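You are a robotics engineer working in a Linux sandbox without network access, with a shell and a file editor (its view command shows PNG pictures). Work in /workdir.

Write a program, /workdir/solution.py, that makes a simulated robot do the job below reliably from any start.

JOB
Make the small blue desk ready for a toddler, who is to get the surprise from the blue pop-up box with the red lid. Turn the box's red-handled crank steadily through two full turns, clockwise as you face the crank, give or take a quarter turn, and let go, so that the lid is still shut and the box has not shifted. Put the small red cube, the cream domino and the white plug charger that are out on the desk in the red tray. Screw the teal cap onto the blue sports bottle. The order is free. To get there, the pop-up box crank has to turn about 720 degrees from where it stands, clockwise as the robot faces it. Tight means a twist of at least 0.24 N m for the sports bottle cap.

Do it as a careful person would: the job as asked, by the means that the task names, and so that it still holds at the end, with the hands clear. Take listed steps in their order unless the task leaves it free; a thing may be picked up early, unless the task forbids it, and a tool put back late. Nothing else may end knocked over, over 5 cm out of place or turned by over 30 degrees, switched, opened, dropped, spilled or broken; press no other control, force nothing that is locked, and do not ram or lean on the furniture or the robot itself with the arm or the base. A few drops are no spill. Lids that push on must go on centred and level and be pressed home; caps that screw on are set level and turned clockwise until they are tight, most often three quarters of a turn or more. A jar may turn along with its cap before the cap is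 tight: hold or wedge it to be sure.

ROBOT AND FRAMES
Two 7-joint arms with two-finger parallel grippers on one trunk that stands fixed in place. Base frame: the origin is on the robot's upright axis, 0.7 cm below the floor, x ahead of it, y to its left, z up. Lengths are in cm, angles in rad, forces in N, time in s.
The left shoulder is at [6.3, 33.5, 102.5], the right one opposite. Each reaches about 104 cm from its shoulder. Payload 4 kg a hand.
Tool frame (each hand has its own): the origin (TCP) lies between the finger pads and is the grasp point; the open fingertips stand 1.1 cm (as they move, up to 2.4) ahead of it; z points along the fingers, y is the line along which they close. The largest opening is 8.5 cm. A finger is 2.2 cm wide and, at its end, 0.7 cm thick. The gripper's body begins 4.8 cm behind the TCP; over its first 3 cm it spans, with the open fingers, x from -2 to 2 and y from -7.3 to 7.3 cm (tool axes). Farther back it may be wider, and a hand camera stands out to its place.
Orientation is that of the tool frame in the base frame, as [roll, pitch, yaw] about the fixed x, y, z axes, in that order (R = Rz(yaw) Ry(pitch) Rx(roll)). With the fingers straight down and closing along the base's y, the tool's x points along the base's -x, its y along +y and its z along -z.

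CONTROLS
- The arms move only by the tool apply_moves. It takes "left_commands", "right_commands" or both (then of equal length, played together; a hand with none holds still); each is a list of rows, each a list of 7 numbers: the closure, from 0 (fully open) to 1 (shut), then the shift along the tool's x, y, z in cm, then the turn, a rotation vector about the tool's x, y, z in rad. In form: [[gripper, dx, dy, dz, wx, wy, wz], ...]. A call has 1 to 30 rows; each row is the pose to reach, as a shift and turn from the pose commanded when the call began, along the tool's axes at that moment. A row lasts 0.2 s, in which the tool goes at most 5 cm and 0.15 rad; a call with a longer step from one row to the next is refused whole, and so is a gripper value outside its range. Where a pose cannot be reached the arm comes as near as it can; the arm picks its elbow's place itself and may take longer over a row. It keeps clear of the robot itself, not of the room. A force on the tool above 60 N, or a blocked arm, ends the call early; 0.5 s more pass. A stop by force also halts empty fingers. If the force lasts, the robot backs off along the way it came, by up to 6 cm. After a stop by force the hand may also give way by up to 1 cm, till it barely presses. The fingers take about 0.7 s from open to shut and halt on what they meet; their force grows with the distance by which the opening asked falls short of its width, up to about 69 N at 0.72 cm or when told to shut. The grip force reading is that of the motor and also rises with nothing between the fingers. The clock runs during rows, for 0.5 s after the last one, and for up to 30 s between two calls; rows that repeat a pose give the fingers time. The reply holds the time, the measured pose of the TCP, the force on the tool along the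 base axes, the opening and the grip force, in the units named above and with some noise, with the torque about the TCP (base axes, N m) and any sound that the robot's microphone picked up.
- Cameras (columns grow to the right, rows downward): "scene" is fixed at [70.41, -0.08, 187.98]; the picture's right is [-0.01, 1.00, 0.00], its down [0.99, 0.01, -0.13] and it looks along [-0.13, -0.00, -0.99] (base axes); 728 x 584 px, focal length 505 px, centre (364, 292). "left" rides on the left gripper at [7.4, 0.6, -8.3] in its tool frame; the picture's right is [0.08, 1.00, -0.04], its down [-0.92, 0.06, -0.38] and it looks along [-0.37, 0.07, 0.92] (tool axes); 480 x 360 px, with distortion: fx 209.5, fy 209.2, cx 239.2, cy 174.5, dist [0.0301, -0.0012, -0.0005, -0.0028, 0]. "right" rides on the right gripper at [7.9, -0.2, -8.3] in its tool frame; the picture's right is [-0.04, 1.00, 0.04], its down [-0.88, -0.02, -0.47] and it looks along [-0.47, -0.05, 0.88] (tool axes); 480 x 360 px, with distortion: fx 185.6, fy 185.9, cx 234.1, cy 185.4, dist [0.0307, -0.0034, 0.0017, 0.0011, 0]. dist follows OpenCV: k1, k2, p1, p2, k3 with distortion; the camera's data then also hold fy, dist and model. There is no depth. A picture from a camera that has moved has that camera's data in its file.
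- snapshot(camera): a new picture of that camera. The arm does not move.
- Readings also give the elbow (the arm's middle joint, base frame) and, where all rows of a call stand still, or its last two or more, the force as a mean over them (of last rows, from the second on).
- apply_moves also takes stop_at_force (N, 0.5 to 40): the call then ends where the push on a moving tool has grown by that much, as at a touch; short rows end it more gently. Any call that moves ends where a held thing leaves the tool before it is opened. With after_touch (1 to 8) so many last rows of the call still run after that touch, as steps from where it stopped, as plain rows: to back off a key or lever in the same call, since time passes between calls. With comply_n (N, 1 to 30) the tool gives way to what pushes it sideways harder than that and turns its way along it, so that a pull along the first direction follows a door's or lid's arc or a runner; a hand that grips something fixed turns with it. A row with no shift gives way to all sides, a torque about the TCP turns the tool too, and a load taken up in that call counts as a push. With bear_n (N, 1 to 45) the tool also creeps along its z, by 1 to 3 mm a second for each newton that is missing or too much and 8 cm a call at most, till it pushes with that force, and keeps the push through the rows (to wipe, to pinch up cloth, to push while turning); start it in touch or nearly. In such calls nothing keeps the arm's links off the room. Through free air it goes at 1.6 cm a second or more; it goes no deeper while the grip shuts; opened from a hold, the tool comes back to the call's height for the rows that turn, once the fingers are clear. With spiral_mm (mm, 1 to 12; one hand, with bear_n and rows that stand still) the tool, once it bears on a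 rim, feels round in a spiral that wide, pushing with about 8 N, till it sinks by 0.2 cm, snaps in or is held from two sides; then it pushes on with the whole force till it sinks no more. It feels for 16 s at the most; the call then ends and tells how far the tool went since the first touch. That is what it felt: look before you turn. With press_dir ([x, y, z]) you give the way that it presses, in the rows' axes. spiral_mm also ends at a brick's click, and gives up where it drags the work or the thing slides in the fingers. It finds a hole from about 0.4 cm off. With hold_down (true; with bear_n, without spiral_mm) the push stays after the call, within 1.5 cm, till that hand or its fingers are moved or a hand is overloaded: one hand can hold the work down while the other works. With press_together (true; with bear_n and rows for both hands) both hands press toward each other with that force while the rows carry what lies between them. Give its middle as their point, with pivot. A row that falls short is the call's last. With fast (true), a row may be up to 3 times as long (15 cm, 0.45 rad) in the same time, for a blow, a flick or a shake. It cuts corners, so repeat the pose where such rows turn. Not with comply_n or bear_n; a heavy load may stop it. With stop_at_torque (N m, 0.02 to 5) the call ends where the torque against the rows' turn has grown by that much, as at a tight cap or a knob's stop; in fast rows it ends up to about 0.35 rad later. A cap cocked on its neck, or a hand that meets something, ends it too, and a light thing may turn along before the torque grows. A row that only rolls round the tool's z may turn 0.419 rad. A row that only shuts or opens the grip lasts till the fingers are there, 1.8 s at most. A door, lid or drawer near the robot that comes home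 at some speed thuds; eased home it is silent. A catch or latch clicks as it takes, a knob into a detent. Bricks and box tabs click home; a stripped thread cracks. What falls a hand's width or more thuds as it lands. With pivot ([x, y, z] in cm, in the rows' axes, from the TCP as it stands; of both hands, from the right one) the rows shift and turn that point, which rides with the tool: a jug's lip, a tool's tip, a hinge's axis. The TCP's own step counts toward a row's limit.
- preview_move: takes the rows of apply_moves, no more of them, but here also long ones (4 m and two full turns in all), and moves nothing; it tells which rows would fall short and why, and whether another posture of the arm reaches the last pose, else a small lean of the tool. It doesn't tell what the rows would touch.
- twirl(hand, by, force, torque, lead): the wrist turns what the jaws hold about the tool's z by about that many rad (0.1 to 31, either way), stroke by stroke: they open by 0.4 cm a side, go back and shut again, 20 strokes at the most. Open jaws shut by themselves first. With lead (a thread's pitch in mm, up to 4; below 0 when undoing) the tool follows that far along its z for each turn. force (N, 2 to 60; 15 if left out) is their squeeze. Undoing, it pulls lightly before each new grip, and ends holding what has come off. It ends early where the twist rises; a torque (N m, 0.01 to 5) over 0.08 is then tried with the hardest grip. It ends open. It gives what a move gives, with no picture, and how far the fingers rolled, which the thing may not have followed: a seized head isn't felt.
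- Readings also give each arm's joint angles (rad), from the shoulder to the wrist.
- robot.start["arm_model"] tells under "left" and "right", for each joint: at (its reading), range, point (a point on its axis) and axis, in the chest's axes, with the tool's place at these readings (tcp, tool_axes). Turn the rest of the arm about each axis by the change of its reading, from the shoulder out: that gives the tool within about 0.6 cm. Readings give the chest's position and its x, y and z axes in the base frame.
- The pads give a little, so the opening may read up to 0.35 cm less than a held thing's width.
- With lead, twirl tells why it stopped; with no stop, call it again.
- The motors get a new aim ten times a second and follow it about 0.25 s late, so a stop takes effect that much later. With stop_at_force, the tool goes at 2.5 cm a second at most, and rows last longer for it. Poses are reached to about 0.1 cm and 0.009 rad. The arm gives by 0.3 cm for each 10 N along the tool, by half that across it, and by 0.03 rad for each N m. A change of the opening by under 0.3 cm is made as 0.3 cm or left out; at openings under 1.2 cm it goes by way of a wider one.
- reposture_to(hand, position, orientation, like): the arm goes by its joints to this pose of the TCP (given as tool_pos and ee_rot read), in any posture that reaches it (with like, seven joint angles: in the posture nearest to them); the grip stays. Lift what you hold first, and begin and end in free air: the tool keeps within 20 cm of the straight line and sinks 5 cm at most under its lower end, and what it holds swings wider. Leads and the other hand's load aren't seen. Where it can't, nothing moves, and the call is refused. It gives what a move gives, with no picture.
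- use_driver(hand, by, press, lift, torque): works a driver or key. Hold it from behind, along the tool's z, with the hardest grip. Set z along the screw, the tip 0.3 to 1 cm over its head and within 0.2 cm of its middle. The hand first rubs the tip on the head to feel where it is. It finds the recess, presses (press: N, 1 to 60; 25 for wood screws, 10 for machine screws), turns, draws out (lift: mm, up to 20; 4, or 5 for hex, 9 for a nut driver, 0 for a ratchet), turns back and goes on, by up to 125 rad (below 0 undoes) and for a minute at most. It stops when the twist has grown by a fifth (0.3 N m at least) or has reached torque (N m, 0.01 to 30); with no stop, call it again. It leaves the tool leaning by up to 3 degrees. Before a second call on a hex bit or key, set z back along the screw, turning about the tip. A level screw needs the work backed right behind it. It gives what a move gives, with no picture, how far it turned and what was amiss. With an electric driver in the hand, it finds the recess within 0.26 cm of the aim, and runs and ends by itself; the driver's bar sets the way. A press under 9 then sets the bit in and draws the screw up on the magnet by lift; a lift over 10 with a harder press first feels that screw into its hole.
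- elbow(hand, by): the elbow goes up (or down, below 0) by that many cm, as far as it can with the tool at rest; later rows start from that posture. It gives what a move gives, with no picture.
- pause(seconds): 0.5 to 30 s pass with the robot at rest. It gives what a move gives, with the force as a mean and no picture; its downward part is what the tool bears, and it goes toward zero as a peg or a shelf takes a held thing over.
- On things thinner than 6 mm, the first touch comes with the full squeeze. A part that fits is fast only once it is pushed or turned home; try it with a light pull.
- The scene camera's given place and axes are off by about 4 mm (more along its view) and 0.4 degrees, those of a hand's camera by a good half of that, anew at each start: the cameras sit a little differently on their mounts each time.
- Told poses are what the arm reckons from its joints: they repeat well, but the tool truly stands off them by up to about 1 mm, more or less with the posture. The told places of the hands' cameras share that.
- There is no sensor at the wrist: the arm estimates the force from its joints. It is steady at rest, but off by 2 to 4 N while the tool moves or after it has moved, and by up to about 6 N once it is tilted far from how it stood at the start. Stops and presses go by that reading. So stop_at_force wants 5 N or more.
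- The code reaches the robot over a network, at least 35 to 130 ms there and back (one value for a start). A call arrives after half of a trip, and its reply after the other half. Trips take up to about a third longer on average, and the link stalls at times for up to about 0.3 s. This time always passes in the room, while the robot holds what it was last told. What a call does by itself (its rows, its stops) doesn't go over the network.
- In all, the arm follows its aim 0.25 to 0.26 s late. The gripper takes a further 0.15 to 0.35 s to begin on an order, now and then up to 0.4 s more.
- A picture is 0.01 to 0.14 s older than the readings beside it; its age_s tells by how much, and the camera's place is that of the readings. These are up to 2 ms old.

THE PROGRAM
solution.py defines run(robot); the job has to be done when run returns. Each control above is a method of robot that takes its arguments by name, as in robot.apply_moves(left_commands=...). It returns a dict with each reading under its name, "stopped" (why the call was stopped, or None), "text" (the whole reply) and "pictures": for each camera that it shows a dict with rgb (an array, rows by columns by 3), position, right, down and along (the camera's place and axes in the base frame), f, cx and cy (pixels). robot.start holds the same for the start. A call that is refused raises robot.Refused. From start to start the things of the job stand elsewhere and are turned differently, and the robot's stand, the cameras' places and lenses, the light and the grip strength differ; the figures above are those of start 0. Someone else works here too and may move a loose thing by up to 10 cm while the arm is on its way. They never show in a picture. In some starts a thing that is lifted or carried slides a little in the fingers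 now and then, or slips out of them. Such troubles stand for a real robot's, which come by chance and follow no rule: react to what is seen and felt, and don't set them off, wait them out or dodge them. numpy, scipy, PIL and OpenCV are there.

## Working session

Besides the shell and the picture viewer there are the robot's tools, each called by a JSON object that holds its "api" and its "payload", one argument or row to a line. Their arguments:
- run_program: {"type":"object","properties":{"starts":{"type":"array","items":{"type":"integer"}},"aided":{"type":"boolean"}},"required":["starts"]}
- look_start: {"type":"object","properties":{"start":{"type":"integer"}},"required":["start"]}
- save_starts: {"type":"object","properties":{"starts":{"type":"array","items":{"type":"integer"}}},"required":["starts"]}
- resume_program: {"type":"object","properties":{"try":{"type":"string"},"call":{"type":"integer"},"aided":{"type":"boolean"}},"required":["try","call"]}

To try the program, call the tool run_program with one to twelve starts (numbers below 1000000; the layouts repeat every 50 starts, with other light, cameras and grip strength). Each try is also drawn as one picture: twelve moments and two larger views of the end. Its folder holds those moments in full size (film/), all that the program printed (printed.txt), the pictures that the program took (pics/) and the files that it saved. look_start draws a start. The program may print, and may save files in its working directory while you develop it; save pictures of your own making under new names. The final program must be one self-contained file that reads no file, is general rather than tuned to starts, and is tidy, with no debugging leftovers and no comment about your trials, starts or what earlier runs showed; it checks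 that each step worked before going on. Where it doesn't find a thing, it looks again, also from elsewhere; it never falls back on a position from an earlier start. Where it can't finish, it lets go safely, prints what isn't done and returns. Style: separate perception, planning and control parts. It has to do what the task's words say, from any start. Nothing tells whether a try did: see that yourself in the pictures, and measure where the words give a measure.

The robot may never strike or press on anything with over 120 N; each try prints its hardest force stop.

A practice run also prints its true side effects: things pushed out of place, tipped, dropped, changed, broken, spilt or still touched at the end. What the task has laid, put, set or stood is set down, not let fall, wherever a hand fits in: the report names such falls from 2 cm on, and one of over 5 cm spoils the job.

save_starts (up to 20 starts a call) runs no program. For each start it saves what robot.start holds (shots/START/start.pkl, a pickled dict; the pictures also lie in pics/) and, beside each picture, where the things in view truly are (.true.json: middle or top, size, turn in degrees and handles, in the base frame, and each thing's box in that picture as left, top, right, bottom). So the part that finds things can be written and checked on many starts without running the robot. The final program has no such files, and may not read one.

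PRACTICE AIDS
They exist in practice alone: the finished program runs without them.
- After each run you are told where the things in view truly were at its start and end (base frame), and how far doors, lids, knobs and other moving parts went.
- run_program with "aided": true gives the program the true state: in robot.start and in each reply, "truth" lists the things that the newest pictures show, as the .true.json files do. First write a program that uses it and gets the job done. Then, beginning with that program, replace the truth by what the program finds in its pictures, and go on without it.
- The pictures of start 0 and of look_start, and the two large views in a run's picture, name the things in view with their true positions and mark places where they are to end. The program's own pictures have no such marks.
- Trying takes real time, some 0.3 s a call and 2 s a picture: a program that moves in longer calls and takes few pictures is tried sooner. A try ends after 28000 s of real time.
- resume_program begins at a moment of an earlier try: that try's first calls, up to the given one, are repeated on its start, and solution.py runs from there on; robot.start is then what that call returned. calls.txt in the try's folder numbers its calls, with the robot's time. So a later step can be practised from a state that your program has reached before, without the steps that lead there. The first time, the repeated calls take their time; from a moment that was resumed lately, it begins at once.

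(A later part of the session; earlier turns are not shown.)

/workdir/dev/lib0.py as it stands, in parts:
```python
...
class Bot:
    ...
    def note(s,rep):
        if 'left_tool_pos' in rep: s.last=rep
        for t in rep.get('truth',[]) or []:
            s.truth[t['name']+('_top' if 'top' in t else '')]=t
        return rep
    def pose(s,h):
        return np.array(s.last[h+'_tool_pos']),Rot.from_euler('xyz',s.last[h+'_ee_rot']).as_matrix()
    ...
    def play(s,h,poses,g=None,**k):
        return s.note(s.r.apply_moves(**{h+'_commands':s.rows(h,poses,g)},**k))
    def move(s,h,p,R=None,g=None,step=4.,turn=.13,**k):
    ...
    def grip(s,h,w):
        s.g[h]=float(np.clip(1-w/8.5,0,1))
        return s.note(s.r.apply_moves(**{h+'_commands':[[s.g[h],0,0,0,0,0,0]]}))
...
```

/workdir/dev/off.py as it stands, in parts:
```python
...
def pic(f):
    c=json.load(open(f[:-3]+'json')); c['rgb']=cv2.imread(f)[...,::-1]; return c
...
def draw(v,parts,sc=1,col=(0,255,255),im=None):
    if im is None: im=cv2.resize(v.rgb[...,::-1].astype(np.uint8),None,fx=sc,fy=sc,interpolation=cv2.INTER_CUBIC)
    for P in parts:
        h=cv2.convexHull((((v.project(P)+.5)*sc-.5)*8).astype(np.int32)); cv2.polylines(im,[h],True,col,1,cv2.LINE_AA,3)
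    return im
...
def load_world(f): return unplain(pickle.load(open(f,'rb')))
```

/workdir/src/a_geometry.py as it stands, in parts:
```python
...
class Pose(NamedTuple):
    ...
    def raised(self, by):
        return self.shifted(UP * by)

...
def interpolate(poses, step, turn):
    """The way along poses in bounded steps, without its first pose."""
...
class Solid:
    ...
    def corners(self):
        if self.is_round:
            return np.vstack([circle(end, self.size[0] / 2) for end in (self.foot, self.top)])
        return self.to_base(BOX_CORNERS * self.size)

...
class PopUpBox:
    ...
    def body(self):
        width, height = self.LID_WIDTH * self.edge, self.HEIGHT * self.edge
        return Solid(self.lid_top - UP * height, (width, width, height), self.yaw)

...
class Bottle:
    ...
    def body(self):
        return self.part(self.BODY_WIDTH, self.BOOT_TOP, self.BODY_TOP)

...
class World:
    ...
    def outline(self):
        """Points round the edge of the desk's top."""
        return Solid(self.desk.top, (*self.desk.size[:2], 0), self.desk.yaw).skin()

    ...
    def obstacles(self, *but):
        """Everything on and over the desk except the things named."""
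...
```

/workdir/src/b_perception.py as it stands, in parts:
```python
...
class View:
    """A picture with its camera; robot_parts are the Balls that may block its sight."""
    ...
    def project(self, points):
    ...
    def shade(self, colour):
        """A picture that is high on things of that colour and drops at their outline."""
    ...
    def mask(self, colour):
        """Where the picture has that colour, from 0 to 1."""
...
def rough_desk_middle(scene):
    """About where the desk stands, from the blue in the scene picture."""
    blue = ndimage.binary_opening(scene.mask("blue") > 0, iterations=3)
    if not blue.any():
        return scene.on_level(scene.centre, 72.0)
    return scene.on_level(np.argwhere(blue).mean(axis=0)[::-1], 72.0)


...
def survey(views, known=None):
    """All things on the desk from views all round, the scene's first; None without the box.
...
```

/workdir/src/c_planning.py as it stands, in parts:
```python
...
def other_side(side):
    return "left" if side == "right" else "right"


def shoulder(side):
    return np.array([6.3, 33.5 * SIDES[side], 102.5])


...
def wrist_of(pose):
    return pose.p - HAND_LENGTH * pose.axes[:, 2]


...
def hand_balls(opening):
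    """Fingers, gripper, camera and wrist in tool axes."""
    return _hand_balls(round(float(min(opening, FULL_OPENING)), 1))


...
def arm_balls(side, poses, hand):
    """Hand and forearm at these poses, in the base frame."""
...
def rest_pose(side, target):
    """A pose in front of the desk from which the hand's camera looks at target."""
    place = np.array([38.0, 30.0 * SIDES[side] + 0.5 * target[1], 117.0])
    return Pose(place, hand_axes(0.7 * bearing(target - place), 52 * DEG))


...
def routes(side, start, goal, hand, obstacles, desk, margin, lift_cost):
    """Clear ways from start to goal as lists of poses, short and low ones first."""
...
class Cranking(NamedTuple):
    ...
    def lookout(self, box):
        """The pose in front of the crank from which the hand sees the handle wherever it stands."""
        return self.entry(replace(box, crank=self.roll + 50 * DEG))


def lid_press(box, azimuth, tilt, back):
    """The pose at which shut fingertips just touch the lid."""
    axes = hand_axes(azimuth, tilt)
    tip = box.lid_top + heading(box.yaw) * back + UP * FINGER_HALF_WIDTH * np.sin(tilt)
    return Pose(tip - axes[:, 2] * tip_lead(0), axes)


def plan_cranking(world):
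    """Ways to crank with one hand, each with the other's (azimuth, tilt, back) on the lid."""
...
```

```bash
cd /workdir && cat runs/014*/log.txt
```

```text
(0, 0) [81.94, -19.15, 106.75] [-0.2, 0.9, -1.8] [-0.03  0.01] -42.0 0 104.3 False
  down [82.02, -19.15, 104.6] [-0.9, 0.7, -3.7] [-0.03  0.01] -42.0 0 102.1 True
  up [81.83, -19.17, 107.0] [0.1, 0.6, -0.4] [-0.13  0.01] -42.0 0 104.5 False
(-0.2, 0) [81.74, -19.13, 106.75] [-0.2, -0.2, -0.7] [-0.23  0.01] -42.0 0 104.3 False
  down [81.81, -19.23, 104.61] [2.8, -0.3, 0.2] [-0.03  0.01] -42.0 0 102.1 True
  up [81.64, -18.95, 106.75] [0.4, -0.2, -2.2] [-0.23  0.31] -42.0 0 104.3 False
(-0.35, 0) [81.56, -19.27, 106.72] [0.7, 0.6, -1.2] [-0.33  0.01] -42.0 0 104.3 False
  down [81.5, -19.32, 104.15] [0.0, 0.4, -0.2] [-0.33 -0.09] -42.0 0 101.7 True
  up [81.56, -19.31, 106.72] [0.5, 0.1, -1.9] [-0.33 -0.09] -42.0 0 104.3 False
(0.35, 0) [82.23, -19.28, 106.74] [-0.5, 0.1, -0.7] [0.37 0.01] -42.0 0 104.3 False
  down [82.29, -19.21, 104.15] [0.2, -0.2, 0.5] [0.37 0.11] -42.0 0 101.7 True
  up [82.24, -19.39, 106.81] [0.3, -0.4, -0.8] [ 0.37 -0.09] -42.0 0 104.4 False
(0, 0.35) [81.96, -18.94, 106.81] [0.8, 1.0, -1.5] [0.07 0.31] -42.0 0 104.3 False
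  down [81.92, -19.03, 104.6] [-2.4, -1.8, -0.3] [-0.03  0.01] -42.0 0 102.1 True
  up [81.98, -18.9, 106.81] [0.4, -0.3, -2.0] [0.07 0.41] -42.0 0 104.3 False
(-0.55, 0) [81.37, -19.26, 106.76] [0.3, 0.1, -1.1] [-0.53  0.01] -42.0 0 104.3 False
  down [81.41, -19.22, 104.17] [-0.1, 0.3, 1.8] [-0.53  0.11] -42.0 0 101.7 True
  up [81.37, -19.38, 106.75] [0.2, -0.7, -1.5] [-0.53 -0.09] -42.0 0 104.3 False
(0, -0.55) [81.89, -19.81, 106.94] [0.3, 0.7, -0.6] [-0.03 -0.59] -42.0 0 104.5 False
  down [81.9, -19.79, 106.28] [0.1, 0.1, -0.7] [-0.03 -0.49] -42.0 1 103.8 True
  up [81.89, -19.84, 106.96] [-0.8, 0.2, -1.1] [ 0.07 -0.69] -42.0 0 104.5 False
(-0.8, 0) [81.04, -19.17, 106.7] [0.2, -0.5, -1.4] [-0.83  0.11] -42.0 0 104.2 False
  down [81.07, -19.14, 106.26] [0.1, 0.6, 1.3] [-0.83  0.  ] -41.0 1 103.8 True
  up [81.04, -19.27, 106.59] [-1.0, 0.2, -1.4] [-0.83 -0.09] -42.0 1 104.1 False
(-0.42, 0) [81.45, -19.22, 106.89] [-0.4, 0.7, -1.0] [-0.43 -0.1 ] -41.0 0 104.4 False
  down [81.47, -19.15, 104.16] [0.6, 0.0, 0.4] [-0.43  0.  ] -41.0 0 101.7 True
open [81.47, -19.16, 104.15] [0.9, 0.0, -0.3] [-0.23 -0.09] -42.0 5 101.3 False
open [81.47, -19.16, 104.16] [0.9, 0.0, -0.3] [-0.23 -0.09] -42.0 5 101.3 False
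```

```bash
cd /workdir && cat dev/lib0.py > solution.py; cat >> solution.py <<'E'
def run(robot):
    b=Bot(robot); T=b.truth; b.g={'left':1.,'right':1.}; b.note(robot.pause(seconds=.5)); o=open('log.txt','w')
    def ax():
        c=T['sports bottle cap']; y=np.radians(c['yaw']); return np.array(c['centre'][:2])-.31*np.array([np.cos(y),np.sin(y)])-T['sports bottle']['centre'][:2]
    def pr(t):
        c=T['sports bottle cap']; print(t,b.last['right_tool_pos'],b.last['right_wrist_force'],ax().round(2),c['yaw'],c['tilt'],c['foot_top_z'][0],bool(b.last['stopped']),file=o)
    p0,R=b.pose('right')
    def rel(*ds):
        p=b.pose('right')[0]; b.play('right',[(p+d,R) for d in ds+(ds[-1],)])
    def top(off):
        b.move('right',p0,R,step=.5)
        for _ in range(2):
            p=b.pose('right')[0]; b.move('right',p+np.r_[off-ax(),104.3-T['sports bottle cap']['foot_top_z'][0]],R)
    for z in (103.2,102.8,102.5,102.3,102.0,101.7):
        top((-.45,0)); rel(*[(0,0,(z-104.3)*k/6) for k in range(1,7)]); pr(z)
        rel((.2,0,0),(.45,0,0)); pr('  centre'); rel((-.2,0,0),(-.45,0,0)); pr('  back'); rel((-.2,0,0),(-.4,0,0)); pr('  more'); rel((.4,0,0))
    top((-.45,0)); rel(*[(0,0,(101.7-104.3)*k/6) for k in range(1,7)]); b.grip('right',8.5); pr('open'); b.grip('right',0); pr('shut')
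    for k in range(3):
        p,R=b.pose('right'); c=np.r_[T['sports bottle']['centre'][:2],0]
        b.play('right',[(c+Rot.from_euler('z',-.05*i).apply(p-c),Rot.from_euler('z',-.05*i).as_matrix()@R) for i in range(1,7)]); pr('turn')
E
```

```text
(no output)
```

{"api": "resume_program", "payload": {
  "try": "012_start0",
  "call": 147,
  "aided": true
}}

```text
start 0: the program ran to its end; ended at 277 s after 58 calls; force stops 0; side effects: sports bottle is still touched; sports bottle/cap is still touched; picture: runs/015_start0/film.png
truly, at the start (base frame, cm): pop-up box crank middle [50.6, -0.9, 86.8], turned to 0.0 degrees (shut 0.0, open 360.0); cube block middle [69.3, 8.8, 78.2], turned -135.0 degrees; domino tray middle [59.9, 28.9, 77.9], turned -28.0 degrees; domino middle [67.8, 36.6, 77.0], turned 175.0 degrees; domino tray top [59.9, 28.9, 77.0], turned -28.0 degrees; plug charger middle [57.6, 41.5, 77.9], turned -42.0 degrees; sports bottle middle [82.4, -19.0, 90.2], turned -172.0 degrees; pop-up box lid middle [60.2, -0.7, 90.7], turned to 0.5 degrees (shut 0.0, open 115.0); pop-up box middle [60.2, -0.9, 83.5], turned 180.0 degrees; sports bottle cap middle [57.0, -22.4, 79.4], turned -90.0 degrees
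truly, at the end (base frame, cm): pop-up box crank middle [50.6, -1.0, 86.8], turned to 0.0 degrees (shut 0.0, open 360.0); cube block middle [54.2, 32.1, 78.6], turned 151.0 degrees; domino tray middle [60.0, 28.9, 77.9], turned -28.0 degrees; domino middle [65.2, 26.4, 77.4], turned -118.0 degrees; domino tray top [60.0, 28.9, 77.0], turned -28.0 degrees; plug charger middle [57.6, 41.5, 77.9], turned -42.0 degrees; sports bottle middle [82.5, -19.0, 90.2], turned -171.0 degrees; sports bottle cap middle [82.1, -19.1, 104.5], turned -95.0 degrees; pop-up box lid middle [60.2, -1.1, 90.7], turned to 0.1 degrees (shut 0.0, open 115.0); small desk middle [73.9, 6.0, 38.6], turned -90.0 degrees
truly, parts that move: pop-up box crank turns from 0 (shut) to 360 (open) degrees: 0 at the start, 0 to 0 on the way, 0 at the end; pop-up box lid turns from 0 (shut) to 115 (open) degrees: 0.5 at the start, 0.1 to 0.5 on the way, 0.1 at the end
```

```bash
cd /workdir && cat runs/015*/log.txt
```

```text
103.2 [81.58, -19.14, 105.65] [-1.4, 0.3, -1.1] [-0.43  0.01] -42.0 0 103.2 False
  centre [82.01, -19.15, 105.65] [-0.5, 0.9, -0.4] [-0.03  0.01] -42.0 0 103.2 False
  back [81.56, -19.11, 105.71] [0.9, 0.4, -1.8] [-0.43  0.01] -42.0 0 103.2 False
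  more [81.33, -19.25, 105.59] [4.3, -1.0, -0.7] [-0.53  0.01] -42.0 0 103.2 False
102.8 [81.53, -19.15, 105.31] [0.4, 0.3, -0.4] [-0.43  0.01] -42.0 0 102.8 False
  centre [81.91, -19.16, 105.25] [-1.1, 0.0, -0.5] [-0.23  0.01] -42.0 0 102.8 False
  back [81.5, -19.15, 105.35] [1.2, 0.7, -1.9] [-0.53  0.  ] -41.0 0 102.9 False
  more [81.27, -19.26, 105.31] [5.8, 0.2, -2.1] [-0.63  0.01] -42.0 0 102.9 False
102.5 [81.6, -19.2, 104.91] [0.7, -0.3, -0.7] [-0.43  0.01] -42.0 0 102.4 False
  centre [82.06, -19.23, 104.91] [0.3, 0.5, -0.4] [-0.03 -0.09] -42.0 0 102.4 False
  back [81.54, -19.19, 104.97] [0.9, 0.1, -1.2] [-0.53 -0.1 ] -41.0 0 102.5 False
  more [81.35, -19.27, 104.94] [5.3, -0.1, -1.6] [-0.53  0.01] -42.0 0 102.5 False
102.3 [81.57, -19.13, 104.74] [-0.6, -0.1, -0.2] [-0.43  0.  ] -41.0 0 102.3 False
  centre [81.97, -19.12, 104.68] [0.2, -0.3, -0.6] [-0.13  0.01] -42.0 1 102.1 False
  back [81.75, -19.25, 104.63] [5.3, -0.4, -3.3] [-0.13  0.01] -42.0 0 102.1 False
  more [81.49, -19.35, 104.64] [9.3, 0.0, -3.6] [-0.33  0.11] -42.0 1 102.1 False
102.0 [81.62, -19.2, 104.53] [0.6, 1.2, -0.5] [-0.43  0.01] -42.0 1 102.0 False
  centre [82.0, -19.16, 104.59] [0.0, -0.6, -0.2] [-0.03  0.01] -42.0 0 102.1 False
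  back [81.7, -19.27, 104.61] [2.7, 0.4, -1.5] [-0.23  0.  ] -41.0 1 102.1 False
  more [81.53, -19.33, 104.65] [8.8, 0.4, -0.5] [-0.33  0.01] -42.0 1 102.1 False
101.7 [81.69, -19.17, 104.59] [-0.1, 0.3, 4.6] [-0.33  0.01] -42.0 1 102.1 False
  centre [82.03, -19.14, 104.58] [-3.1, 0.1, 3.9] [-0.03  0.  ] -41.0 0 102.1 False
  back [81.77, -19.23, 104.6] [1.9, -0.6, 3.0] [-0.23  0.01] -42.0 1 102.1 False
  more [81.57, -19.25, 104.63] [7.3, 0.6, 2.9] [-0.33  0.  ] -41.0 1 102.1 False
open [81.61, -19.22, 104.14] [0.4, 0.3, -0.4] [-0.23 -0.19] -43.0 5 101.3 False
shut [81.56, -19.22, 104.17] [0.9, 0.3, -0.3] [-0.33 -0.19] -43.0 5 101.3 False
turn [81.55, -18.98, 104.19] [-0.2, -0.4, -0.7] [-0.36 -0.13] -60.0 5 101.3 False
turn [81.57, -18.73, 104.17] [0.3, -0.2, 0.7] [-0.36  0.  ] -78.0 5 101.3 False
turn [81.73, -18.37, 104.2] [1.4, -0.5, -0.3] [-0.37  0.21] -95.0 5 101.3 False
```

```bash
cd /workdir && cat >> dev/off.py <<'E'
def crop(v,parts,c,sc,half=150,mask=None):
    im=None if mask is None else cv2.resize(np.dstack([np.clip(v.shade(mask)*200,0,255)]*2+[v.mask(mask)*255]).astype(np.uint8),None,fx=sc,fy=sc)
    im=draw(v,parts,sc,im=im); p=(v.project(c)*sc).astype(int); im=cv2.copyMakeBorder(im,900,900,900,900,0); p=np.clip(p,-600,np.array(im.shape[1::-1])-1200)+900
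    return im[p[1]-half:p[1]+half,p[0]-half:p[0]+half]
def grid_of(ims,n):
    ims=ims+[ims[0]*0]*(-len(ims)%n); return np.vstack([np.hstack(ims[i:i+n]) for i in range(0,len(ims),n)])
E
cat > dev/t8.py <<'E'
exec(open('/workdir/dev/off.py').read())
R='runs/012_start0'; w=load_world(R+'/world032.pkl')
V=[View(pic(f'{R}/pics/{n}.png')) for n in ('037_scene','038_left','039_right')]
w2=survey(V,w); it=w.items['charger']; print(it,w2.items['charger'],w.desk)
cv2.imwrite('v/m2.png',grid_of([crop(v,[it.body.corners(),w.outline()],it.body.foot,6,mask=m) for m in (None,'white') for v in V],6))
print(sorted(os.listdir(R))[-24:])
w=load_world(sorted(glob.glob(R+'/world2[23]*.pkl'))[0])
mid=rough_desk_middle(View(pic(R+'/pics/000_scene.png')))
for c,p in plan_cranking(w)[:5]:
    h=other_side(c.side); g=lid_press(w.box,*p).raised(5); st=rest_pose(h,mid)
    ob=w.obstacles()+[w.desk]
    print(c,np.array(p)/DEG,len(list(routes(h,st,g,hand_balls(0),ob,w.desk,2.5,0))),end=' ')
    ob.append(arm_balls(h,[g],hand_balls(0))); g=c.lookout(w.box); st=rest_pose(c.side,mid)
    print(len(list(routes(c.side,st,g,hand_balls(0),ob,w.desk,2.5,0))),np.round([np.linalg.norm(wrist_of(x)-shoulder(c.side)) for x in interpolate([st,g],8,1)]))
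E
python3 dev/t8.py
```

```text
Item(name='charger', body=Solid(foot=array([57.08, 42.65, 76.7 ]), size=(np.float64(4.590198478227349), np.float64(3.755616936731468), np.float64(2.503744624487645)), yaw=np.float64(6.324323712202377), is_round=False), pins=np.float64(1.9308428470652066)) Item(name='charger', body=Solid(foot=array([56.89, 42.58, 76.7 ]), size=(np.float64(4.589358257986321), np.float64(3.7549294838069898), np.float64(2.5032863225379933)), yaw=np.float64(5.552376832541747), is_round=False), pins=np.float64(1.937590065576184)) Solid(foot=array([74.31,  6.22,  0.  ]), size=(np.float64(50.771962231723485), np.float64(80.395302601511), np.float64(76.69957096072257)), yaw=np.float64(-5.7653698937575255e-05), is_round=False)
['truth498.json', 'truth526.json', 'world005.pkl', 'world032.pkl', 'world042.pkl', 'world052.pkl', 'world062.pkl', 'world081.pkl', 'world100.pkl', 'world125.pkl', 'world164.pkl', 'world190.pkl', 'world233.pkl', 'world244.pkl', 'world255.pkl', 'world266.pkl', 'world276.pkl', 'world286.pkl', 'world316.pkl', 'world410.pkl', 'world446.pkl', 'world462.pkl', 'world498.pkl', 'world526.pkl']
Cranking(side='left', slant=0.5235987755982988, roll=np.float64(0.8726646259971648)) [30.74 15.    0.  ] 42 3 [30. 27. 29. 34. 42. 51.]
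Cranking(side='left', slant=0.5235987755982988, roll=np.float64(0.8726646259971648)) [ 0.74 15.    0.  ] 28 3 [30. 27. 29. 34. 42. 51.]
Cranking(side='right', slant=0.5235987755982988, roll=np.float64(-0.8726646259971648)) [-32.58  15.     0.  ] 39 3 [30. 28. 30. 35. 43. 52.]
Cranking(side='left', slant=0.6632251157578453, roll=np.float64(0.8726646259971648)) [30.74 15.    0.  ] 42 3 [31. 29. 31. 37. 45. 55.]
Cranking(side='right', slant=0.5235987755982988, roll=np.float64(-0.8726646259971648)) [-62.58  15.     0.  ] 37 3 [30. 28. 30. 35. 43. 52.]
```

View /workdir/v/m2.png

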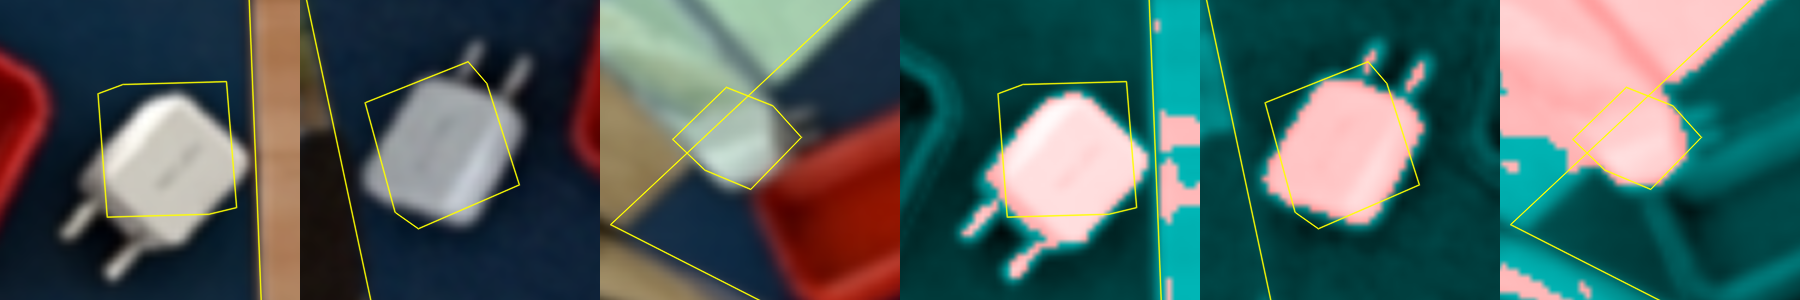

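```bash
cd /workdir && cat > dev/t8.py <<'E'
exec(open('/workdir/dev/off.py').read())
R='runs/012_start0'; w=load_world(R+'/world125.pkl')
V=[View(pic(f'{R}/pics/{n}.png')) for n in ('147_scene','148_left','149_right')]
w2=survey(V,w); V.append(View(pic(f'{R}/pics/327_left.png')))
ims=[crop(v,[],w.tray.outer.foot,s,200) for v,s in zip(V,(4,4,6,1.5))]
w=load_world(R+'/world062.pkl')
ims+=[crop(View(pic(f'{R}/pics/{n}_left.png')),[],w.items['cube'].body.foot,1,200) for n in ('080','082','106','128')]
cv2.imwrite('v/m2.png',grid_of(ims,4))
for f in sorted(glob.glob(R+'/truth*.json'))[:9]: print(f[-8:],json.load(open(f))['pop-up box lid']['centre'])
E
python3 dev/t8.py; awk '($1>=64 && $1<=76)||($1>=107 && $1<=113)' runs/012_start0/log.txt | cut -c1-130
```

```text
005.json [60.2, -0.7, 90.7]
032.json [60.2, -0.7, 90.7]
042.json [60.2, -0.7, 90.7]
052.json [60.2, -0.7, 90.7]
062.json [60.2, -0.7, 90.7]
081.json [60.2, -1.0, 90.7]
100.json [60.2, -1.1, 90.7]
125.json [60.2, -1.1, 90.7]
164.json [60.2, -1.1, 90.7]
    65 L move<travel<_pick t 91.6 [67.7, 10.7, 88.39] F [-2.1, 0.6, 1.6] Tz -0.13 0.01 w 5.4 0.0 
    66 snap left view<_follow<_pick
    67 L move<settle<_pick t 92.7 [67.96, 10.04, 85.19] F [-2.0, 0.5, 1.6] Tz -0.13 0.31 w 5.4 0.2 
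    68 snap left view<_follow<_pick
    69 L move<settle<_pick t 93.5 [68.07, 9.97, 85.32] F [-1.3, 0.1, 1.2] Tz -0.12 0.32 w 5.4 0.0 
    70 L feel<_pick t 96.1 [68.8, 9.09, 80.56] F [-1.7, 2.4, 2.7] Tz -0.11 0.11 w 5.4 0.0 
    71 L grip<_pick t 97.4 [68.88, 9.05, 80.98] F [-1.2, 1.4, 7.1] Tz -0.16 0.03 w 3.24 68.6 
    72 L move t 99.3 [68.81, 9.08, 83.46] F [-1.0, 1.2, -0.7] Tz -0.15 0.06 w 3.24 68.6 
    73 L feel<put_back<carrying t 101.9 [68.89, 9.04, 81.05] F [-0.6, 1.1, 2.1] Tz -0.12 0.39 w 3.24 68.7 
    74 L open_to<put_back<carrying<__exit__ t 103.3 [68.95, 9.11, 81.04] F [-0.7, 0.0, 1.4] Tz -0.14 0.17 w 4.75 0.1 
    75 L move<rest t 104.8 [67.91, 10.14, 86.95] F [-0.8, -0.1, 0.0] Tz -0.14 0.12 w 4.75 0.0 
    107 L move<settle<_pick t 148.2 [69.39, 10.44, 85.26] F [-1.6, 1.6, 4.1] Tz -0.15 0.35 w 5.32 0.0 
    108 L feel<_pick t 150.7 [69.09, 8.65, 80.64] F [-0.2, 1.9, 3.0] Tz -0.15 0.14 w 5.32 0.1 
    109 L grip<_pick t 152.6 [69.23, 8.62, 81.23] F [-1.8, 1.7, 6.6] Tz -0.16 0.18 w 3.27 67.6 
    110 L move t 153.8 [69.12, 8.72, 83.8] F [-1.0, 1.3, -0.1] Tz -0.15 0.28 w 3.27 67.8 
    112 L move<travel<_set_down t 157.8 [54.11, 32.71, 84.72] F [0.5, 3.5, 0.7] Tz -0.08 0.41 w 3.27 67.7 
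    113 snap left view<_find_tray<_set_down
```

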